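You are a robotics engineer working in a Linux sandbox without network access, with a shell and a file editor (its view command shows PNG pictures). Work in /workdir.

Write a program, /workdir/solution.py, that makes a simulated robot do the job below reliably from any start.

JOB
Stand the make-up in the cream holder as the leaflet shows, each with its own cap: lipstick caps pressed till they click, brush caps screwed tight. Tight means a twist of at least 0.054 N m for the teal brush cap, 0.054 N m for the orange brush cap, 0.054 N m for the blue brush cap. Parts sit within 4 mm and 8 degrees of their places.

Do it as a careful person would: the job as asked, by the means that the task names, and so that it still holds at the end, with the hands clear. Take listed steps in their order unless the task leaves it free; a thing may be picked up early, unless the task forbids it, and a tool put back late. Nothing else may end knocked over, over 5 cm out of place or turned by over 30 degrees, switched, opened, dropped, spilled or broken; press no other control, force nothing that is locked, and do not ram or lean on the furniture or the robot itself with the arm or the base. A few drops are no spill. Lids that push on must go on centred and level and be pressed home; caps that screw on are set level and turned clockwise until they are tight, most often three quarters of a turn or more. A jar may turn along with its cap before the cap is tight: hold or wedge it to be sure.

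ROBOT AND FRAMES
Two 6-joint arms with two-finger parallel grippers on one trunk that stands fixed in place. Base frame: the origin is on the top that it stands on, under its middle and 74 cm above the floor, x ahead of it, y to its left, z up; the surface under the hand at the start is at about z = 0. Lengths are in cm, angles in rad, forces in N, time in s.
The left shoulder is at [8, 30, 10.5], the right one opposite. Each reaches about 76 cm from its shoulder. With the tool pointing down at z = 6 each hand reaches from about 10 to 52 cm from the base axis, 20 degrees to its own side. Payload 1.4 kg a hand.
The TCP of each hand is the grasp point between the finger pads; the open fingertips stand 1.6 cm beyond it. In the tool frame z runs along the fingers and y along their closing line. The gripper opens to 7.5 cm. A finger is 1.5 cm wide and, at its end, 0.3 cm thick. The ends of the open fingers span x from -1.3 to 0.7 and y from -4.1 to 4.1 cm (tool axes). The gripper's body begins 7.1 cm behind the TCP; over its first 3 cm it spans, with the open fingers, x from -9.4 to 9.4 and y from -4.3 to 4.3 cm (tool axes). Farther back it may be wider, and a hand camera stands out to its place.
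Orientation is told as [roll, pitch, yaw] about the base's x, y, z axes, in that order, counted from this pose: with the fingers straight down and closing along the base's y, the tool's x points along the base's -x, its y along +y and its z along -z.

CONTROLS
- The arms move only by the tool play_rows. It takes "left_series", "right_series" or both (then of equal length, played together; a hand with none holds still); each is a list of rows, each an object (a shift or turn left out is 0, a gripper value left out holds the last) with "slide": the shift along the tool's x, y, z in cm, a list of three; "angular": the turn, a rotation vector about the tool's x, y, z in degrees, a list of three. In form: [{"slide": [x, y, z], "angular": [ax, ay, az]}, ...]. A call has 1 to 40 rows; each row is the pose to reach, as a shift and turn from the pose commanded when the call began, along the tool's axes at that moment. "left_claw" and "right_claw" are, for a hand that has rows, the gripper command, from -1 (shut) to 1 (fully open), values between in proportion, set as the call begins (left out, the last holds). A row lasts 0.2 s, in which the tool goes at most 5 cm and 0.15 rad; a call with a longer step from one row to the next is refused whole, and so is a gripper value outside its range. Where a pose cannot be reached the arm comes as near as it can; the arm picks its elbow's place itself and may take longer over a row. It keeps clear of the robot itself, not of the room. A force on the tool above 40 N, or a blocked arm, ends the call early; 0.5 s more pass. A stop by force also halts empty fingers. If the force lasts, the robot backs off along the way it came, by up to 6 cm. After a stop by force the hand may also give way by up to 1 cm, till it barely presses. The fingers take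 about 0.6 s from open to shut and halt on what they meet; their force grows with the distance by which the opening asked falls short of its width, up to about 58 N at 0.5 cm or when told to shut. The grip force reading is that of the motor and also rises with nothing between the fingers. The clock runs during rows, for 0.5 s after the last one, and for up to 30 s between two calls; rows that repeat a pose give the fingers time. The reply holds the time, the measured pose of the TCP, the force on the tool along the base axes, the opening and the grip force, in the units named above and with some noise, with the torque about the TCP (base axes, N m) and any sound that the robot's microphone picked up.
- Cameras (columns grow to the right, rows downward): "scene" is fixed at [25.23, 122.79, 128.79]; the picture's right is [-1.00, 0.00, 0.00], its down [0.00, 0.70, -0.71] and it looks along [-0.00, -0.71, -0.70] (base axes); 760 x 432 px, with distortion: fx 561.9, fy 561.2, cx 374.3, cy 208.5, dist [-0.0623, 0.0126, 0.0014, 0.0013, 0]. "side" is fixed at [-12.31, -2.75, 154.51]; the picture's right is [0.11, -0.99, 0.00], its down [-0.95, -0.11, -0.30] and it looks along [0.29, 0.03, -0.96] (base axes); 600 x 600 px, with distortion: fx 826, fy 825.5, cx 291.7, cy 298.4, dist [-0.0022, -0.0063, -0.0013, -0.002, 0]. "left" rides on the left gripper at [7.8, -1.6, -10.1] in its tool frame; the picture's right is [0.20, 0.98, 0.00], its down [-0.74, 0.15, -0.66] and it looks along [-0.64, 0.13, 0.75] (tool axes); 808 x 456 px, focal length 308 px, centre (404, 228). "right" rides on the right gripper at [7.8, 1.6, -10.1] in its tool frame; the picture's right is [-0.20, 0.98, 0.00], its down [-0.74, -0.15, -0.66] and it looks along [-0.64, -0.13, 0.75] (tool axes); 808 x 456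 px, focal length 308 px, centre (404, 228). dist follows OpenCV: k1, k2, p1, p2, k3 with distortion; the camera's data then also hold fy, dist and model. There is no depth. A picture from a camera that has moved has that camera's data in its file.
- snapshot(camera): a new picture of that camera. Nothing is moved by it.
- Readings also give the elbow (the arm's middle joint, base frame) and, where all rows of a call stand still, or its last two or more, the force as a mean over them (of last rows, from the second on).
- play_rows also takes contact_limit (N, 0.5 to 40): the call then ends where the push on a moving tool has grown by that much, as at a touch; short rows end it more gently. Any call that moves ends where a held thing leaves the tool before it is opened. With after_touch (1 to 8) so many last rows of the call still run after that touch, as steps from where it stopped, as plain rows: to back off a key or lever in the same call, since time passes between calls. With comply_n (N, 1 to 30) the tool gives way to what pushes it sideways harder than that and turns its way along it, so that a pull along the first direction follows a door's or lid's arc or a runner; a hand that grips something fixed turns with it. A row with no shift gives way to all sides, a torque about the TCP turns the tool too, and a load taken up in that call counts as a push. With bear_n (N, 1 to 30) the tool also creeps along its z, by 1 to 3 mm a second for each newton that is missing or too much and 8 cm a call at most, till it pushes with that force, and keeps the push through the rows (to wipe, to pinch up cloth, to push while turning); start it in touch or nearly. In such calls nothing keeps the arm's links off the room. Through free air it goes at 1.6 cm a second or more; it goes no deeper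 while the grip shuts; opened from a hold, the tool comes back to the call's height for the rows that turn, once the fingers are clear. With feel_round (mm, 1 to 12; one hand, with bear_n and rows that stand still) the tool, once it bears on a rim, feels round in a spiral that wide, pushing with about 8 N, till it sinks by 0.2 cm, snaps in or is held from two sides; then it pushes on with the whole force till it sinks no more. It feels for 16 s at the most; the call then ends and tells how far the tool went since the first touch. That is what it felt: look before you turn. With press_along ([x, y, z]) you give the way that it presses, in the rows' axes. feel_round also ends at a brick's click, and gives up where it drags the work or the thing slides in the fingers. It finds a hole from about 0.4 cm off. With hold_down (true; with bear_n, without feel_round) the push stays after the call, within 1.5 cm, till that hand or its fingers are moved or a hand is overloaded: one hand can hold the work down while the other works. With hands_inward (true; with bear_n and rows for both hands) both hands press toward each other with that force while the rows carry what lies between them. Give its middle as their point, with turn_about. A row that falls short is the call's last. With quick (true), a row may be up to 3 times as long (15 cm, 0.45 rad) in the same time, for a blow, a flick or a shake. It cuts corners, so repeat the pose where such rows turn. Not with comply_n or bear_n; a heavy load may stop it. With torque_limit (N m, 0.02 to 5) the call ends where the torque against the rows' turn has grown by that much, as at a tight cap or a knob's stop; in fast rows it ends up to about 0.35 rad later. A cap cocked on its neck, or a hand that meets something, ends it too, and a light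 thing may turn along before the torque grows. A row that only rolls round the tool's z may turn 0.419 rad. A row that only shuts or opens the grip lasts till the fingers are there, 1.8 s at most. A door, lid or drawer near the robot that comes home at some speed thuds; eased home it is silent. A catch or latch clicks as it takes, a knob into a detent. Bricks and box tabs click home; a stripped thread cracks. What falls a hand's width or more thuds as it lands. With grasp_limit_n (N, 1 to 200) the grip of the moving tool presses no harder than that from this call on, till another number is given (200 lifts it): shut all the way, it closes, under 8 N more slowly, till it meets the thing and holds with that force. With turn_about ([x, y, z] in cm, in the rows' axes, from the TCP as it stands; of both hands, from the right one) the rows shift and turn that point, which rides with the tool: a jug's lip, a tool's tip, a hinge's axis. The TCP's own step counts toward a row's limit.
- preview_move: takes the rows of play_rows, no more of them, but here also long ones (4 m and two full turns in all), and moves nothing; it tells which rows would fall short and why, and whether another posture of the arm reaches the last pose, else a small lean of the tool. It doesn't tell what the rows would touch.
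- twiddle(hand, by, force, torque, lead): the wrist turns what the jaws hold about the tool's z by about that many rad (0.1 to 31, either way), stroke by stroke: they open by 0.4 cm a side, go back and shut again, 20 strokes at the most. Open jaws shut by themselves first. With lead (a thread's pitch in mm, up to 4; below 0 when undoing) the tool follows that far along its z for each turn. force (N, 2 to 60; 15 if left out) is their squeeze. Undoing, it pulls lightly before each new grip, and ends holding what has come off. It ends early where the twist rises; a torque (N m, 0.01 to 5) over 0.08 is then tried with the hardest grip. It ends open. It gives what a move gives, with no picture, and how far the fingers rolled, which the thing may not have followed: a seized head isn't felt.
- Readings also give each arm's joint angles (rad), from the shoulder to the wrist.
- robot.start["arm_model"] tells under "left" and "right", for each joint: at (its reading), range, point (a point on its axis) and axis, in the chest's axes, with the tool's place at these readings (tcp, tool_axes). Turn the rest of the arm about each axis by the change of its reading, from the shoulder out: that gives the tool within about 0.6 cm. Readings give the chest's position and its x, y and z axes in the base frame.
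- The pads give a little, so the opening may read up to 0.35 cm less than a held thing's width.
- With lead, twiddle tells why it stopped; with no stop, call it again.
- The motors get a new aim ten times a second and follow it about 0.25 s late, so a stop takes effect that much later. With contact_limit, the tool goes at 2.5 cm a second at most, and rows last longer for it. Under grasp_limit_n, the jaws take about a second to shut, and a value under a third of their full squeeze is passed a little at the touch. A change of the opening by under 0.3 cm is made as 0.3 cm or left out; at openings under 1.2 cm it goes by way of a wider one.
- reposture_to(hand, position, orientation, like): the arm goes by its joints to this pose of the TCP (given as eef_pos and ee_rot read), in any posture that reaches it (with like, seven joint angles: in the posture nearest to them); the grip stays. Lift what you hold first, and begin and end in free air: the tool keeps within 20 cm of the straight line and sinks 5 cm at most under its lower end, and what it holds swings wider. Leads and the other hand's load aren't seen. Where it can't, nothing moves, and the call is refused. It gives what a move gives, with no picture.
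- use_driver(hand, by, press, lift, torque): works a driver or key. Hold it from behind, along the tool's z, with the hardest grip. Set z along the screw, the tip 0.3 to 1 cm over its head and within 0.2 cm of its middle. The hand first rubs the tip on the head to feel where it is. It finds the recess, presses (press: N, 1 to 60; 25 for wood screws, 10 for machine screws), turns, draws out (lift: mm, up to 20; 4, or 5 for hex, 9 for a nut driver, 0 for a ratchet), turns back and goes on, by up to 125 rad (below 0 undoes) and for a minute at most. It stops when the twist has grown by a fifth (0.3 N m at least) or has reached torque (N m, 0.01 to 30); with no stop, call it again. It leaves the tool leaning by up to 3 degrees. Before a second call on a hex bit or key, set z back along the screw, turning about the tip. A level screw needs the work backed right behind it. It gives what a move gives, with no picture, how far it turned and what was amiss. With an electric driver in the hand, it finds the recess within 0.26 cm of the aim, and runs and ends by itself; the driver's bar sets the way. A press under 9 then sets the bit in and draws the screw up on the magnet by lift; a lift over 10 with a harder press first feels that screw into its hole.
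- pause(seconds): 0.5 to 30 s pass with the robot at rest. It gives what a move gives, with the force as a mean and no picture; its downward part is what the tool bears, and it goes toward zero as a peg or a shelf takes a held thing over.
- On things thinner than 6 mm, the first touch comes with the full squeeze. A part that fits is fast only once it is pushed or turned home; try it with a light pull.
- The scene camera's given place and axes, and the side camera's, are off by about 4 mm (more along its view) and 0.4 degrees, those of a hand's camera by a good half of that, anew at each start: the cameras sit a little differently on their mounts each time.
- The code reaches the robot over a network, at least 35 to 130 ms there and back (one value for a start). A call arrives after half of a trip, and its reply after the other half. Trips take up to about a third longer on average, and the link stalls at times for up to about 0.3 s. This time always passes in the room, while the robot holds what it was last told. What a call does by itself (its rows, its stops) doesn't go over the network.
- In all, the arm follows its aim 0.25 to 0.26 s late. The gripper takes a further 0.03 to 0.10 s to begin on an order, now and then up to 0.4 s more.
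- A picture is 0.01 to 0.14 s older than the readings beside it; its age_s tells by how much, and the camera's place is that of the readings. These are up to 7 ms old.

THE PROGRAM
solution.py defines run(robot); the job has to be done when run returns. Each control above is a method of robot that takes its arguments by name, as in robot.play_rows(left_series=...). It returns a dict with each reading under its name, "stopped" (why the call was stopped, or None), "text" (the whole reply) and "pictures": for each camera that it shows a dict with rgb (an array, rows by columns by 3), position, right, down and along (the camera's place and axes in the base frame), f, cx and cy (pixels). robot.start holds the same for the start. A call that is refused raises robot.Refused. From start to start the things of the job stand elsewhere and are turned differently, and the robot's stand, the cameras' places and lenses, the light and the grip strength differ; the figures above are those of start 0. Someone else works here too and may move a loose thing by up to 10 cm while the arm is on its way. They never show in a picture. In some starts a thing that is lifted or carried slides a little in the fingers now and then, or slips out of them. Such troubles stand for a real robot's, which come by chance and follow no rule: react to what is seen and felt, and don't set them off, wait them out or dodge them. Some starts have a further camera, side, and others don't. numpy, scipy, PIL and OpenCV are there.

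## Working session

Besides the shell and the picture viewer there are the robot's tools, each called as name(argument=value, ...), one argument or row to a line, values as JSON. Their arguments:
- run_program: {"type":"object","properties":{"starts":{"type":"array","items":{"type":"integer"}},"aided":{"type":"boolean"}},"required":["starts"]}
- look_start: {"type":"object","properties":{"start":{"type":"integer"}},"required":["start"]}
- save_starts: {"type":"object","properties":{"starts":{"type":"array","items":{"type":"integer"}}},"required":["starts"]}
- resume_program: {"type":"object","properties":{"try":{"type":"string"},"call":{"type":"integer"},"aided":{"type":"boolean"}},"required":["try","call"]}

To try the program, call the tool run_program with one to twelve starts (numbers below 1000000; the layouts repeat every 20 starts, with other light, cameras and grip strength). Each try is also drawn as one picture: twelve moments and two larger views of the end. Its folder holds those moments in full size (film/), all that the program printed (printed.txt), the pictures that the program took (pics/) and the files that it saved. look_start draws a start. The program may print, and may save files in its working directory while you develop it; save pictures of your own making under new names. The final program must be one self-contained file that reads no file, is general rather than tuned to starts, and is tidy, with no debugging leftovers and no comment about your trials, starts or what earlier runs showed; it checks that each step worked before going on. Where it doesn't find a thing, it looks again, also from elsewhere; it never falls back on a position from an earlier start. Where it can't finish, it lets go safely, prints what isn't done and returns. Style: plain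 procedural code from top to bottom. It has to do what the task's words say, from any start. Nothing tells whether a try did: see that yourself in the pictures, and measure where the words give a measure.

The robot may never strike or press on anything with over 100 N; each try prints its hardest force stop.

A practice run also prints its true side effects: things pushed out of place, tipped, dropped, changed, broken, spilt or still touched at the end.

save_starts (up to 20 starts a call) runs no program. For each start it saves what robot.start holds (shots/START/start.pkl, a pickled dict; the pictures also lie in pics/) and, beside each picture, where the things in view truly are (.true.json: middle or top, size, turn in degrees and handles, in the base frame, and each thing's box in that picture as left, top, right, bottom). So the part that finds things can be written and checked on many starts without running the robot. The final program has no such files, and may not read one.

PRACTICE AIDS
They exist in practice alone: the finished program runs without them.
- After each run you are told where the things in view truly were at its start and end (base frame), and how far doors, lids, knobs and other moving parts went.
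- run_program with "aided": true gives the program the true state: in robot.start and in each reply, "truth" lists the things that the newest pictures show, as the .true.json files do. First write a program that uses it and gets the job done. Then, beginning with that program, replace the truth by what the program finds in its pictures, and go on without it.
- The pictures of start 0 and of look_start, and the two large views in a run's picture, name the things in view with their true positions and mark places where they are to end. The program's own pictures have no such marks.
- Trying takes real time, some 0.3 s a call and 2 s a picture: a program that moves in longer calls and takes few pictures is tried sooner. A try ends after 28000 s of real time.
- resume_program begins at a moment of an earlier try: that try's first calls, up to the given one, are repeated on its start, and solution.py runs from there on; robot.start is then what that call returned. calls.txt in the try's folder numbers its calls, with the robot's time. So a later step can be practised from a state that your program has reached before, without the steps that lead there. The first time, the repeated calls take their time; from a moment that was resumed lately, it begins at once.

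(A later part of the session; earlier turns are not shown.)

View /workdir/v/a.png

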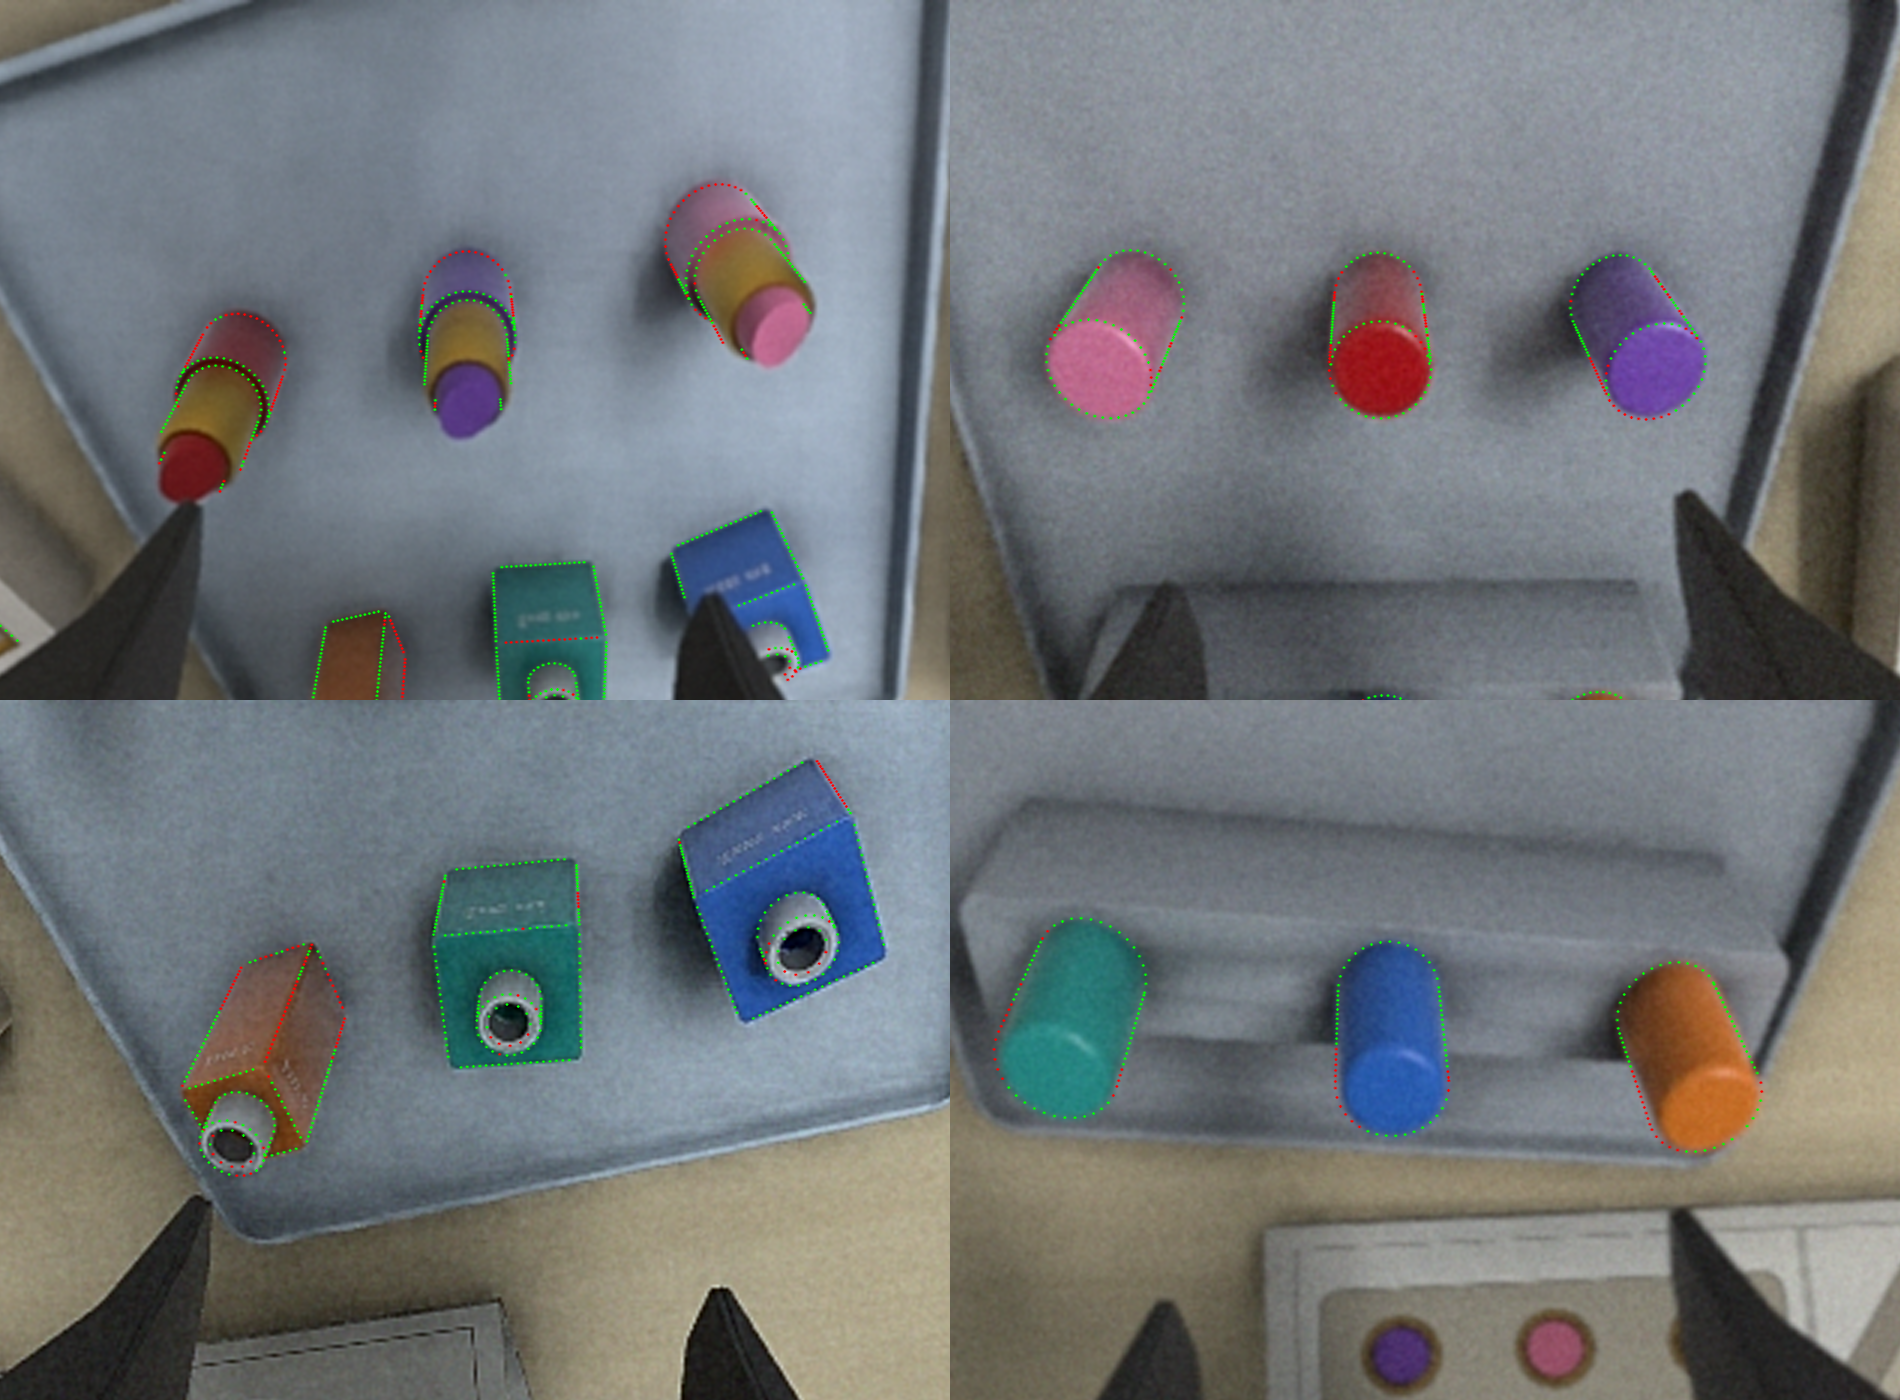

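```bash
cd /workdir && ls && wc -l src/* *.py && cat src/1_model.py
```

```text
build.py
colstat.py
core.py
dev.py
kin.py
obs.pkl
off.py
pics
runs
shots
solution.py
src
start0
t1.py
t2.py
t3.py
t4.py
t5.py
t6.py
t7.py
t8.py
util.py
v
vis0.py
  370 src/1_model.py
  206 src/2_see.py
    5 build.py
   23 colstat.py
  576 core.py
   19 dev.py
   27 kin.py
   20 off.py
  576 solution.py
   13 t1.py
   18 t2.py
   15 t3.py
   19 t4.py
   16 t5.py
   52 t6.py
   19 t7.py
   20 t8.py
   29 util.py
   68 vis0.py
 2091 total
"""Stand the make-up in the holder as the leaflet shows and close each piece with its own cap.

Units are cm, rad and N, and poses are 4 x 4 matrices. The arms' readings are off by degrees, so
one filter estimates the joints' offsets, the camera mounts and the poses of all things by fitting
their outlines to the pictures of the hand cameras. Every move is aimed with that estimate.
"""
from types import SimpleNamespace

import cv2
import numpy as np
from scipy.spatial import ConvexHull

DEG = np.pi / 180
X_AXIS, Y_AXIS, UP = np.eye(3)
HANDS = ('left', 'right')

# The leaflet: each colour's socket, seen from above with the square sockets at the back.
BOTTLES = {'teal': (-5.4, 2.7), 'blue': (5.4, 2.7), 'orange': (0.0, 2.7)}
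LIPSTICKS = {'red': (-5.4, -2.7), 'pink': (0.0, -2.7), 'purple': (5.4, -2.7)}

# Hue (degrees) and saturation of the kit's colours in log-chroma space.
COLOURS = {'teal': (-152, 1.0), 'blue': (-121, 1.0), 'orange': (64, 1.1), 'red': (27, 1.1),
           'pink': (2, 0.5), 'purple': (-68, 0.7), 'gold': (77, 0.8)}

HOLDER_TOP = 3.0
SOCKET_FLOOR = 1.0
TRAY_FLOOR = 0.4
RACK_TOP = 5.0

# Corners of a finger in the tool frame, y counted outward from its pad.
FINGER = np.array([[0.564, 0, 1.436], [0.51, 0.27, 1.59], [0.525, 0.744, -1.128],
                   [0.521, 2.86, -6.184], [-0.246, 0, 1.849], [-1.802, 0, 0.234],
                   [-5.39, 0.238, -3.798]])
JOINTS = [0, 1, 3, 4, 5, 6]
BASE_PLAY = 0.14 * DEG

job = SimpleNamespace()


# ---------------------------------------------------------------- geometry

def unit(v):
    return v / (np.linalg.norm(v, axis=-1, keepdims=True) + 1e-12)


def pose(shift=(0, 0, 0), turn=(0, 0, 0)):
    T = np.eye(4)
    T[:3, :3] = cv2.Rodrigues(np.array(turn, float))[0]
    T[:3, 3] = shift
    return T


def inverse(T):
    back = np.eye(4)
    back[:3, :3] = T[:3, :3].T
    back[:3, 3] = -T[:3, 3] @ T[:3, :3]
    return back


def apply(T, points):
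    return np.asarray(points, float) @ T[:3, :3].T + T[:3, 3]


def difference(A, B):
    """Shift and turn, along the base axes, that take pose A to pose B."""
    return np.r_[B[:3, 3] - A[:3, 3], cv2.Rodrigues(B[:3, :3] @ A[:3, :3].T)[0].ravel()]


def moved(T, step):
    """Pose T after a shift and a turn about its own origin, along the base axes."""
    after = pose(turn=step[3:]) @ T
    after[:3, 3] = T[:3, 3] + step[:3]
    return after


def raised(T, height):
    return pose(height * UP) @ T


def yaw_of(T):
    return np.arctan2(T[1, 0], T[0, 0])


def lean_of(T):
    return np.arccos(np.clip(T[2, 2], -1, 1))


def hull(points):
    """The faces of a convex body, as rows of outward normal and offset."""
    return np.unique(ConvexHull(points).equations.round(5), axis=0)


def outside(faces, points):
    """How far the points lie outside a convex body."""
    return (points @ faces[:, :3].T + faces[:, 3]).max(-1)


def behind(faces, eye, points):
    """Which points a convex body hides from the eye."""
    start = faces[:, :3] @ eye + faces[:, 3]
    rate = (points - eye) @ faces[:, :3].T
    cut = -start / np.where(abs(rate) < 1e-9, 1e-9, rate)
    enter = np.where(rate < 0, cut, 0).max(1)
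    return enter < np.minimum(np.where(rate >= 0, cut, 1).min(1), 1)


# ---------------------------------------------------------------- shapes

def contour(half, z, square, middle=(0, 0), gap=0.14):
    """Points on a level square or circle, and its outward normals there."""
    if square:
        hx, hy = np.broadcast_to(half, 2)
        points, normals = [], []
        for normal, out, side in ((X_AXIS, hx, hy), (Y_AXIS, hy, hx), (-X_AXIS, hx, hy), (-Y_AXIS, hy, hx)):
            along = np.linspace(0.15 - side, side - 0.15, int(2 * round(side, 1) / gap))
            points.append(normal * out + np.outer(along, np.cross(UP, normal)))
            normals.append(np.tile(normal, (len(along), 1)))
        points, normals = np.vstack(points), np.vstack(normals)
    else:
        angle = np.linspace(0, 2 * np.pi, int(2 * np.pi * round(half, 1) / gap), endpoint=False)
        normals = np.c_[np.cos(angle), np.sin(angle), 0 * angle]
        points = normals * half
    return points + [*middle, z], normals


def prism(colour, half, low, high, square=False, bevel=0.0, ends=(0, 1), sides=True):
    """An upright box or cylinder: its convex body and the edges that show in a picture.

    An edge point is a row of place, tangent and the normals of the two faces that meet there.
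    """
    edges = [np.zeros((0, 12))]
    for end in ends:
        points, normals = contour(half - bevel, (low + bevel, high - bevel)[end], square)
        lid = np.tile(UP if end else -UP, (len(points), 1))
        edges.append(np.c_[points, np.cross(UP, normals), lid, normals])
    heights = np.linspace(low + 0.2, high - 0.2, max(2, int(round(high - low, 1) / 0.17)))
    signs = [(1, 1), (1, -1), (-1, 1), (-1, -1)]
    if square:
        corners = np.array(signs) * (half - 0.04)
        for sx, sy in signs * sides:
            x, y = np.multiply((sx, sy), half - bevel)
            edges.append(np.array([[x, y, z, *UP, sx, 0, 0, 0, sy, 0] for z in heights]))
    else:
        angle = np.arange(12) * np.pi / 6
        corners = np.c_[np.cos(angle), np.sin(angle)] * (half - 0.04)
    faces = hull([[*corner, z] for corner in corners for z in (low + 0.04, high - 0.04)])
    return SimpleNamespace(colour=colour, half=half, low=low, high=high, bevel=bevel, faces=faces,
                           edges=np.vstack(edges), walls=heights if sides and not square else [])


def marking(colour, half, z, square=False, middle=(0, 0), inside=1):
    """A line on a level face, as rows of place, tangent and direction towards its colour."""
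    points, normals = contour(half, z, square, middle, gap=0.2)
    return colour, np.c_[points, np.cross(UP, normals), -inside * normals]


def holder_shape():
    rims = [marking('gold', 1.31 if colour == 'orange' else 1.76, HOLDER_TOP, True, at)
            for colour, at in BOTTLES.items()]
    rims += [marking('gold', 1.37, HOLDER_TOP, False, at) for at in LIPSTICKS.values()]
    block = prism(None, np.array([8.25, 5.25]), 0, HOLDER_TOP, square=True, ends=(), sides=False)
    return dict(kind='holder', parts=[block], marks=rims)


def bottle_shape(colour, d=None):
    half, shoulder, bevel, neck, top, bore = d if d is not None else (
        (0.95, 5.6, 0.1, 0.62, 6.6, 0.42) if colour == 'orange' else (1.4, 3.4, 0.1, 0.62, 4.4, 0.42))
    return dict(kind='bottle', marks=[marking('pale', bore, top, inside=-1)],
                parts=[prism(colour, half, 0, shoulder, square=True, bevel=bevel),
                       prism('pale', neck, shoulder, top)])


def lipstick_shape(colour, d=None):
    half, shoulder, sleeve, collar, bullet, tip = d if d is not None else (1.0, 2.5, 0.82, 5.0, 0.6, 6.0)
    return dict(kind='lipstick', marks=[],
                parts=[prism(colour, half, 0, shoulder, bevel=0.03),
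                       prism('gold', sleeve, shoulder, collar, ends=(0,)),
                       prism(colour, bullet, collar + 0.2, tip, ends=())])


def lid_shape(colour, d=None):
    half, high, bevel = d if d is not None else (1.0, 4.2, 0.1)
    return dict(kind='lid', marks=[], parts=[prism(colour, half, 0, high, bevel=bevel)])


def brush_shape(colour, d=None):
    half, high, bevel = d if d is not None else (0.95, 3.4, 0.15)
    stem = 4.3 if colour == 'orange' else 2.1
    return dict(kind='brush', marks=[],
                parts=[prism(colour, half, 0, high, bevel=bevel),
                       prism(None, 0.2, -stem, 0, ends=(), sides=False)])


def outline(thing, eye):
    """The lines of a thing that face the eye: rows of place, tangent and inward direction,
    and for each row the colour on its inner side (None on a crease)."""
    rows, colours = [], []
    for colour, line in thing.marks:
        rows.append(line)
        colours += [colour] * len(line)
    for part in thing.parts:
        place, tangent, first, second = np.split(part.edges, 4, axis=1)
        sight = eye - place
        facing = ((sight * first).sum(1) > 0).astype(int) + ((sight * second).sum(1) > 0)
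        out = unit(np.cross(tangent, sight))
        out *= np.sign((out * (first + second)).sum(1))[:, None]
        crease = (facing == 2) & (part.bevel < 0.12)
        place = place + part.bevel * np.where(crease[:, None], unit(first + second), out)
        keep = crease | (facing == 1)
        rows.append(np.c_[place, tangent, -out][keep])
        colours += [None if c else part.colour for c in crease[keep]]
        if len(part.walls) and np.hypot(*eye[:2]) > 1.5 * part.half:
            spread = np.arccos(part.half / np.hypot(*eye[:2]))
            for angle in np.arctan2(eye[1], eye[0]) + np.array([spread, -spread]):
                normal = np.array([np.cos(angle), np.sin(angle), 0])
                rows.append(np.array([[*(part.half * normal + z * UP), *UP, *-normal] for z in part.walls]))
                colours += [part.colour] * len(part.walls)
    return np.vstack(rows), np.array(colours, object)


def finger_outline(opening):
    """Rows of place, tangent and inward direction on the silhouettes of both fingers."""
    rows = []
    for a, b, count, inward in ((0, 1, 3, -UP), (1, 2, 12, -Y_AXIS), (2, 3, 12, -Y_AXIS),
                                (4, 5, 12, Y_AXIS), (5, 6, 12, Y_AXIS)):
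        for share in np.linspace(0.15, 0.72, count):
            place = FINGER[a] + share * (FINGER[b] - FINGER[a]) + opening / 2 * Y_AXIS
            rows.append(np.r_[place, FINGER[b] - FINGER[a], inward])
    return np.vstack([rows, rows * np.tile([1, -1, 1], 3)])


def finger_bodies(opening):
    """The corners of the convex pieces that make up the fingers and their rail."""
    tip = [[0.56, 0, 1.6], [0.52, 0.28, 1.6], [-0.3, 0, 1.8], [-0.3, 0.28, 1.8], [-1.8, 0, 0.25],
           [-1.8, 0.4, 0.25], [0.56, 0, -1.15], [0.53, 0.75, -1.15], [-3, 0, -1.15], [-3, 0.75, -1.15]]
    root = tip[6:] + [[0.56, 0, -7], [0.53, 3.1, -6.6], [-7.5, 0, -6.2], [-7.5, 2.9, -6.2]]
    rail = np.array([[x, y, z] for x in (-9.4, 1.0) for y in (-5, 5) for z in (-6.4, -10)])
    return [(np.array(piece) + opening / 2 * Y_AXIS) * [1, side, 1]
            for piece in (tip, root) for side in (1, -1)] + [rail]


# ---------------------------------------------------------------- arms

def forward(hand, angles):
    """The tool's pose for these joint angles, and how each joint shifts and turns it."""
    arm = job.arms[hand]
    T, axes, points = np.eye(4), [], []
    for axis, point, change in zip(arm.axes, arm.points, angles - arm.zero):
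        axes.append(T[:3, :3] @ axis)
        points.append(apply(T, point))
        step = pose(turn=axis * change)
        step[:3, 3] = point - step[:3, :3] @ point
        T = T @ step
    T = T @ arm.tool
    return T, np.c_[np.cross(axes, T[:3, 3] - points), axes].T


def solve(hand, target, angles):
    """Joint angles that put the tool at the target, or None where the arm is too short."""
    weight = np.array([1, 1, 1, 20, 20, 20])
    for _ in range(20):
        T, jacobian = forward(hand, angles)
        error = difference(T, target) * weight
        if abs(error).max() < 0.003:
            return angles
        J = jacobian * weight[:, None]
        step = np.linalg.solve(J.T @ J + 0.05 * np.eye(6), J.T @ error)
        angles = angles + step / max(1, abs(step).max() / 0.5)
    return None


def take_reading(reply):
    """Keep the readings of a reply. The first joint's link trails its motor within its play."""
    job.reply = reply
    for hand, arm in job.arms.items():
        roll, pitch, yaw = reply[hand + '_ee_rot']
        read = (pose(reply[hand + '_eef_pos'], yaw * UP) @ pose(turn=pitch * Y_AXIS)
                @ pose(turn=roll * X_AXIS) @ pose(turn=np.pi * Y_AXIS))
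        angles = np.array(reply[hand + '_joint angles'])[JOINTS]
        finer = solve(hand, read, angles)
        angles = angles if finer is None else finer
        arm.slack[0] = np.clip(arm.slack[0] - (angles[0] - arm.angles[0]), -BASE_PLAY, BASE_PLAY)
        arm.angles, arm.read, arm.opening = angles, read, reply[hand + '_gripper_width']


# ---------------------------------------------------------------- the estimate

def new_slot(sigma):
    """Six more numbers in the estimate."""
    size = len(job.state)
    job.state = np.r_[job.state, np.zeros(6)]
    job.cover = np.pad(job.cover, (0, 6))
    slot = np.arange(size, size + 6)
    loosen(slot, sigma)
    return slot


def loosen(slot, sigma):
    job.cover[slot, slot] += np.square(sigma)


def put(thing, parent, T, sigma):
    """Forget what was known of a thing: it is now at T in the parent's frame, give or take sigma."""
    thing.parent, thing.anchor = parent, T
    job.state[thing.slot] = job.cover[thing.slot] = job.cover[:, thing.slot] = 0
    loosen(thing.slot, sigma)


def where(name, state=None):
    """The estimated true pose of a hand's tool or of a thing."""
    state = job.state if state is None else state
    if name == 'base':
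        return np.eye(4)
    if name in HANDS:
        arm = job.arms[name]
        return forward(name, arm.angles + arm.slack + state[arm.slot])[0]
    thing = job.things[name]
    change = state[thing.slot]
    return where(thing.parent, state) @ thing.anchor @ pose(change[:3], change[3:])


def mount(hand, state=None):
    arm = job.arms[hand]
    return moved(arm.mount, (job.state if state is None else state)[arm.mount_slot])


def camera(hand, state=None):
    return where(hand, state) @ mount(hand, state)


def chain(name):
    """A thing and all that it rides on."""
    if name == 'base' or name in HANDS:
        return [name]
    return [name] + chain(job.things[name].parent)


def known():
    return [thing for thing in job.things.values() if thing.parent]


def set_up(robot):
    job.robot, job.state, job.cover = robot, np.zeros(0), np.zeros((0, 0))
    job.arms, job.things = {}, {}
    for hand, side in zip(HANDS, (1, -1)):
        model, chest = robot.start['arm_model'][hand], np.array(robot.start['chest position'])
        tool = pose(model['tcp'] + chest)
        u, _, vt = np.linalg.svd(np.transpose(model['tool_axes']))
        tool[:3, :3] = u @ vt
        lens = pose([7.75, -1.6 * side, -10.02])
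        along = unit(np.array([-0.643, 0.1333 * side, 0.7543]))
        right = unit(np.cross(UP, along)) * -1
        lens[:3, :3] = np.c_[right, np.cross(along, right), along]
        zero = np.array(model['at'])[JOINTS]
        job.arms[hand] = SimpleNamespace(
            side=side, axes=unit(np.array(model['axis'])[JOINTS]), zero=zero, tool=tool, mount=lens,
            points=np.array(model['point'])[JOINTS] + chest, limits=np.array(model['range'])[JOINTS],
            angles=zero, seen_at=zero, slack=np.zeros(6), slot=new_slot(2 * DEG),
            mount_slot=new_slot([0.22] * 3 + [0.25 * DEG] * 3))
    shapes = {'holder': holder_shape()}
    for colour in BOTTLES:
        shapes[colour + ' bottle'] = bottle_shape(colour)
        shapes[colour + ' brush cap'] = brush_shape(colour)
    for colour in LIPSTICKS:
        shapes[colour + ' lipstick'] = lipstick_shape(colour)
        shapes[colour + ' lipstick cap'] = lid_shape(colour)
    for name, shape in shapes.items():
        job.things[name] = SimpleNamespace(name=name, colour=shape['parts'][0].colour, parent=None,
                                           slot=new_slot(1.0), **shape)
    take_reading(robot.start)
```

```bash
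cd /workdir && cat src/2_see.py && cat build.py off.py dev.py util.py t8.py
```

```text
# ---------------------------------------------------------------- pictures

def develop(picture):
    """A picture with the colour cast taken out against the grey gripper, and its lens."""
    rgb = picture['rgb'].astype(np.float32)
    grey = rgb[400:450, 260:550].mean((0, 1))
    rgb *= grey.mean() / grey * 70 / max(np.median(rgb), 20)
    return SimpleNamespace(rgb=rgb, smooth=cv2.GaussianBlur(rgb, (0, 0), 0.8), maps={},
                           focus=picture['f'], centre=np.array([picture['cx'], picture['cy']]) - 0.5)


def likeness(rgb, colour):
    """How strongly pixels show a colour."""
    level = np.log(np.maximum(rgb, 0) + 6)
    if colour == 'pale':
        return level.min(-1) / 2
    if colour == 'dark':
        return -level.mean(-1)
    a = 0.866 * (level[..., 0] - level[..., 1])
    b = (level[..., 0] + level[..., 1]) / 2 - level[..., 2]
    hue, saturation = COLOURS[colour]
    cos, sin = np.cos(hue * DEG), np.sin(hue * DEG)
    return np.maximum(a * cos + b * sin - 2 * abs(b * cos - a * sin), 0) / saturation


def colour_map(view, colour):
    if colour not in view.maps:
        view.maps[colour] = likeness(view.smooth, colour).astype(np.float32)
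    return view.maps[colour]


def sample(image, pixels):
    at = pixels.astype(np.float32)
    return cv2.remap(image, at[..., 0], at[..., 1], cv2.INTER_LINEAR, borderMode=cv2.BORDER_REPLICATE)


def project(view, points):
    """Pixels of points given in the camera's frame."""
    return view.focus * points[..., :2] / np.maximum(points[..., 2:], 0.5) + view.centre


def in_frame(view, pixels, margin=5):
    return ((pixels > margin) & (pixels < np.array(view.rgb.shape[1::-1]) - 1 - margin)).all(-1)


def draw(view, T, rows):
    """Pixels of outline rows whose frame is T from the camera, and inward normals in the picture."""
    pixels = project(view, apply(T, rows[:, :3]))
    tangent = unit(project(view, apply(T, rows[:, :3] + 0.01 * rows[:, 3:6])) - pixels)
    inward = project(view, apply(T, rows[:, :3] + 0.01 * rows[:, 6:])) - pixels
    normal = tangent[:, ::-1] * [1, -1]
    return pixels, normal * np.where((normal * inward).sum(1) < 0, -1, 1)[:, None]


def screens(hand):
    """All convex bodies that may hide something from this hand's camera, in the camera's frame."""
    to_camera = inverse(camera(hand))
    bodies = []
    for other in HANDS:
        for corners in finger_bodies(job.arms[other].opening):
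            faces = hull(apply(to_camera @ where(other), corners))
            bodies.append((other, faces - [0, 0, 0, 0.09 if other == hand else 1.0]))
    for thing in known():
        back = inverse(to_camera @ where(thing.name))
        bodies += [(thing.name, part.faces @ back) for part in thing.parts]
    return bodies


def visible(view, thing, T, bodies):
    """The outline rows and colours that the camera sees of a thing at T."""
    rows, colours = outline(thing, inverse(T)[:3, 3])
    points = apply(T, rows[:, :3])
    keep = (points[:, 2] > 3) & in_frame(view, project(view, points))
    for _, faces in bodies:
        keep[keep] = ~behind(faces, np.zeros(3), points[keep])
    return rows[keep], colours[keep]


def snap(view, pixels, normals, colours, reach):
    """The shift in the picture that lays an outline best on its colours, and how well (0 to 1)."""
    steps = np.arange(-reach, reach + 1, 1.0 + (reach > 16))
    shifts = np.stack(np.meshgrid(steps, steps), -1).reshape(-1, 2)
    total, count = np.zeros(len(shifts)), 0
    for colour in set(colours) - {None}:
        own = colours == colour
        at, step = shifts[:, None] + pixels[own], 1.5 * normals[own]
        rise = sample(colour_map(view, colour), at + step) - sample(colour_map(view, colour), at - step)
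        total += np.tanh(rise / 0.25).clip(-0.3).sum(1)
        count += own.sum()
    score = total / max(count, 1)
    best = np.argmax(score - 0.06 * (shifts ** 2).sum(1) / reach ** 2)
    return shifts[best], score[best]


def find_edges(view, pixels, normals, colours, reach):
    """For each outline pixel, the edge nearby along its normal, and whether there is one."""
    steps = np.arange(-reach - 2, reach + 2.1, 0.5)
    line = pixels[:, None] + steps[:, None] * normals[:, None]
    aside = (normals[:, ::-1] * [1, -1])[:, None]
    profile = sum(sample(view.rgb, line + k * aside) for k in (-1, 0, 1)) / 3
    change = profile[:, 4:] - profile[:, :-4]
    grey = change.mean(-1, keepdims=True)
    slope = np.sqrt((grey ** 2)[..., 0] + 2 * ((change - grey) ** 2).sum(-1))
    middle = slope[:, 2:-2]
    valid = (middle >= slope[:, 1:-3]) & (middle > slope[:, 3:-1]) & (middle > 5)
    worth = np.sqrt(middle) * np.exp(-0.7 * (steps[4:-4] / reach) ** 2)
    for colour in set(colours) - {None}:
        own = colours == colour
        shown = likeness(profile[own], colour)
        rise = shown[:, 8:] - shown[:, :-8]
        valid[own] &= rise > 0.07
        worth[own] *= np.sqrt(rise.clip(0, 0.5))
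    peak = np.argmax(worth * valid, 1)
    index = np.arange(len(peak))
    around = slope[index[:, None], peak[:, None] + np.arange(5)]
    weight = np.maximum(around - np.maximum(around[:, :1], around[:, -1:]).clip(None, 0.9 * around[:, 2:3]), 0)
    offset = steps[4:-4][peak] + weight @ np.linspace(-1, 1, 5) / (weight.sum(1) + 1e-9)
    return pixels + offset[:, None] * normals, valid[index, peak]


def fit(view, drawings, slots, reaches=(4, 3, 2, 2, 2)):
    """Update the estimate so that the drawings lie on the picture's edges.

    A drawing has a frame (a function of the state), outline rows, their colours and a first shift.
    """
    slots = np.unique(np.concatenate(slots))
    before, spread = job.state[slots], job.cover[np.ix_(slots, slots)]
    prior = np.linalg.inv(spread)
    state = job.state.copy()
    for reach in reaches:
        information, pull = prior.copy(), prior @ (before - state[slots])
        for item in drawings:
            T = item.frame(state)
            pixels, normals = draw(view, T, item.rows)
            edges, found = find_edges(view, pixels + item.shift, normals, item.colours, reach)
            miss = ((edges - pixels) * normals).sum(1)
            doubt = miss - normals @ item.shift
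            weight = found / (1 + (doubt / (0.15 * reach ** 1.5)) ** 2) / (1 + len(miss) / 150)
            J = np.zeros((len(miss), len(slots)))
            for column in np.flatnonzero(np.isin(slots, item.slots)):
                nudged = state.copy()
                nudged[slots[column]] += 1e-4
                J[:, column] = ((project(view, apply(item.frame(nudged), item.rows[:, :3])) - pixels)
                                * normals).sum(1) / 1e-4
            information += J.T @ (J * weight[:, None]) / EDGE_NOISE ** 2
            pull += J.T @ (miss * weight) / EDGE_NOISE ** 2
            item.shift, item.match = np.zeros(2), np.mean(found & (abs(miss) < 0.9))
            item.debug = (pixels, normals, edges, found)
        state[slots] += np.linalg.solve(information, pull)
    gain = job.cover[:, slots] @ prior
    job.state = job.state + gain @ (state[slots] - before)
    job.cover = job.cover - gain @ (spread - np.linalg.inv(information)) @ gain.T
    job.cover = (job.cover + job.cover.T) / 2


EDGE_NOISE = 0.7


def take_picture(hand):
    """A new picture. The joints' offsets may have drifted with the way gone since the last one."""
    arm = job.arms[hand]
    way = abs(arm.angles - arm.seen_at)
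    loosen(arm.slot, DEG * (0.03 + 0.06 * np.tanh(way / 0.01) + 0.25 * np.tanh(np.linalg.norm(way))))
    arm.seen_at = arm.angles
    return develop(job.robot.snapshot(camera=hand)['pictures'][hand])


def fit_mount(hand, view):
    """Find how the camera sits on its mount from the outline of the fingers."""
    arm = job.arms[hand]
    rows = finger_outline(arm.opening)
    item = SimpleNamespace(frame=lambda state: inverse(mount(hand, state)), rows=rows,
                           colours=np.full(len(rows), 'dark', object), slots=arm.mount_slot)
    state, cover = job.state, job.cover
    best = None
    for reaches in ((12, 8, 5, 3, 2, 2), (22, 16, 12, 8, 5, 3, 2, 2), (6, 4, 3, 2, 2)):
        job.state, job.cover, item.shift = state, cover, np.zeros(2)
        fit(view, [item], [arm.mount_slot], reaches)
        if best is None or item.match > best[0] + 0.02:
            best = item.match, job.state, job.cover
    match, job.state, job.cover = best
    return match


def fit_things(hand, view, reach=12):
    """Fit all known things to a picture. Tells how well each of those in view matches (0 to 1)."""
    bodies, drawings, matches = screens(hand), [], {}
    for thing in known():
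        def frame(state, name=thing.name):
            return inverse(camera(hand, state)) @ where(name, state)
        rows, colours = visible(view, thing, frame(job.state), bodies)
        if sum(colour is not None for colour in colours) < 14:
            continue
        shift, score = snap(view, *draw(view, frame(job.state), rows), colours, reach)
        matches[thing.name] = 0.0
        if score > 0.3:
            riders = [job.things[name].slot for name in chain(thing.name)[:-1]]
            riders += [job.arms[name].slot for name in {hand, chain(thing.name)[-1]} & set(HANDS)]
            drawings.append(SimpleNamespace(name=thing.name, frame=frame, rows=rows, colours=colours,
                                            shift=shift, slots=np.concatenate(riders), score=score))
    if drawings:
        fit(view, drawings, [item.slots for item in drawings])
    view.drawings = drawings
    return matches | {item.name: item.match for item in drawings}
import glob,sys
core=''.join(open(f).read() for f in sorted(glob.glob('/workdir/src/[0-9]_*.py')))
open('/workdir/core.py','w').write(core)
extra=''.join(open(f).read() for f in sys.argv[1:])
open('/workdir/solution.py','w').write(core+extra)
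from util import *
import core; from core import *
np.set_printoptions(linewidth=220,suppress=True,precision=3)
NAMES={'holder':'cream make-up holder','teal bottle':'teal nail varnish','blue bottle':'blue nail varnish','orange bottle':'orange lip gloss'}
class Fake:
    def __init__(s,start): s.start=start
    def snapshot(s,camera): return s.next
def overlay(view,g=1.7,s=2):
    o=cv2.resize(np.clip(view.rgb*g,0,255).astype('uint8'),None,fx=s,fy=s,interpolation=cv2.INTER_CUBIC)
    for it in getattr(view,'drawings',[]):
        px,n,e,f=it.debug
        for u,ok in zip(px,f&(abs(((e-px)*n).sum(1))<.9)):
            cv2.circle(o,tuple((((u+.5)*s-.5)*8).round().astype(int)),6,(0,255,0) if ok else (255,0,0),-1,cv2.LINE_AA,3)
    return o
def seed(th):
    for n,t in job.things.items():
        k=th.get(NAMES.get(n,n))
        if k is None: continue
        z={'holder':0,'brush':5}.get(t.kind,.4);sq=t.kind in('holder','bottle')
        put(t,'base',pose([*k['centre'][:2],z],np.radians(k['yaw'])*UP),[.03,.03,.01,.001,.001,.005 if sq else .001])
import numpy as np, pickle, time
from scipy.spatial.transform import Rotation as Rot
DOWN=np.diag([-1.,1,-1])
def ori(yaw,tilt): return Rot.from_euler('ZY',[yaw,-tilt],degrees=True).as_matrix()@DOWN
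def pose(r,h): return np.array(r[h+'_eef_pos'],float),Rot.from_euler('xyz',r[h+'_ee_rot']).as_matrix()@DOWN
class Log:
    def __init__(s,robot):
        s.r=robot;s.start=robot.start;s.Refused=robot.Refused;s.log=[('start',{},robot.start)];s.last=robot.start
    def __getattr__(s,n):
        def f(**k):
            o=getattr(s.r,n)(**k);s.log.append((n,k,o))
            if 'left_eef_pos' in o: s.last=o
            return o
        return f
    def save(s): pickle.dump(s.log,open('log.pkl','wb'))
def rows_to(p0,R0,p1,R1,step=3.,ang=6.,hold=1):
    d=R0.T@(p1-p0);w=Rot.from_matrix(R0.T@R1).as_rotvec(degrees=True)
    n=int(max(1,np.ceil(np.linalg.norm(d)/step),np.ceil(np.linalg.norm(w)/ang)))
    return [{'slide':(d*min(k/n,1)).tolist(),'angular':(w*min(k/n,1)).tolist()} for k in range(1,n+1+hold)]
import json,glob,pickle,os,cv2,numpy as np
def truth(i):
    th={}
    for f in glob.glob(f'/workdir/shots/{i}/pics/*.true.json'):
        for t in json.load(open(f))['things']: th[t['name']]=t
    return th
def start(i): return pickle.load(open(f'/workdir/shots/{i}/start.pkl','rb'))
def proj(p,X):
    X=np.atleast_2d(X)-p['position']
    x=X@p['right']/(X@p['along']); y=X@p['down']/(X@p['along'])
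    if 'dist' in p:
        k1,k2,p1,p2,k3=p['dist']; r=x*x+y*y; g=1+k1*r+k2*r*r+k3*r**3
        x,y=x*g+2*p1*x*y+p2*(r+2*x*x), y*g+p1*(r+2*y*y)+2*p2*x*y
    return np.stack([p['cx']+p['f']*x,p['cy']+p.get('fy',p['f'])*y],-1)
def ortho(p,z,x0=5,x1=70,y0=-50,y1=45,s=6):
    xs=np.arange(x1,x0,-1/s); ys=np.arange(y1,y0,-1/s)
    X,Y=np.meshgrid(xs,ys,indexing='ij')
    uv=proj(p,np.stack([X.ravel(),Y.ravel(),np.full(X.size,z)],-1)).reshape(*X.shape,2).astype('float32')
    return cv2.remap(p['rgb'],uv[...,0],uv[...,1],cv2.INTER_CUBIC)
def sheet(ims,n,fn,rgb=True):
    H=max(i.shape[0] for i in ims);W=max(i.shape[1] for i in ims)
    ims=[np.pad(i,((0,H-i.shape[0]),(0,W-i.shape[1]),(0,0))) for i in ims]
    while len(ims)%n: ims.append(np.zeros_like(ims[0]))
    o=np.vstack([np.hstack(ims[k:k+n]) for k in range(0,len(ims),n)])
    cv2.imwrite(fn,o[...,::-1] if rgb else o)
def load(run): return pickle.load(open(glob.glob(f'/workdir/runs/{run}*/log.pkl')[0],'rb'))
def pics(L): return [(k['camera'],list(o['pictures'].values())[0]) for n,k,o in L if n=='snapshot']
def crop(im,x,y,w,h,s,g=1.6):
    return cv2.resize(np.clip(im[max(y,0):y+h,max(x,0):x+w]*float(g),0,255).astype('uint8'),None,fx=s,fy=s,interpolation=cv2.INTER_CUBIC)
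from off import *
import vis0,time
obs=[];ims=[]
for st in (4,5,6,9):
    L=load(f'005_start{st}');R=Fake(L[0][2]);set_up(R);th=truth(st);seed(th);i=-1
    for h in HANDS: print('mount',fit_mount(h,develop(R.start['pictures'][h])),job.state[job.arms[h].mount_slot],np.sqrt(np.diag(job.cover))[job.arms[h].mount_slot])
    for n,k,o in L:
        if 'left_eef_pos' in o: take_reading(o)
        if n=='snapshot':
            i+=1;h=k['camera'];R.next=o;arm=job.arms[h]
            if i%16==0:
                f=vis0.fitholder(o['pictures'][h],th[NAMES['holder']]['centre'],th[NAMES['holder']]['yaw'],[5.4,2.7,-2.7,1.767,1.314,1.378])
                T=np.eye(4);T[:3,:3],T[:3,3]=f['cam'];job.state[arm.slot]=solve(h,T@inverse(mount(h)),arm.angles)-arm.angles
            v=take_picture(h);T0=where(h);t0=time.time();m=fit_things(h,v);d=difference(T0,where(h))
            if st==4: print(i,round(time.time()-t0,2),d[:3].round(2),np.degrees(d[3:]).round(1),np.degrees(job.state[arm.slot]).round(1),' '.join(f'{n[:2]}{n[-2:]}:{x:.2f}' for n,x in m.items()))
            if i%16 in (0,5,6,7,8,9,10): obs.append((st,i,h,v,camera(h),{t.name:where(t.name) for t in known()},screens(h),m))
            if (st,i) in ((4,5),(5,8),(4,21),(5,24)): ims.append(overlay(v,s=3)[:700,750:1700])
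sheet(ims,2,'v/a.png')
for o in obs: o[3].drawings=[];o[3].maps={}
pickle.dump(obs,open('obs.pkl','wb'))
```

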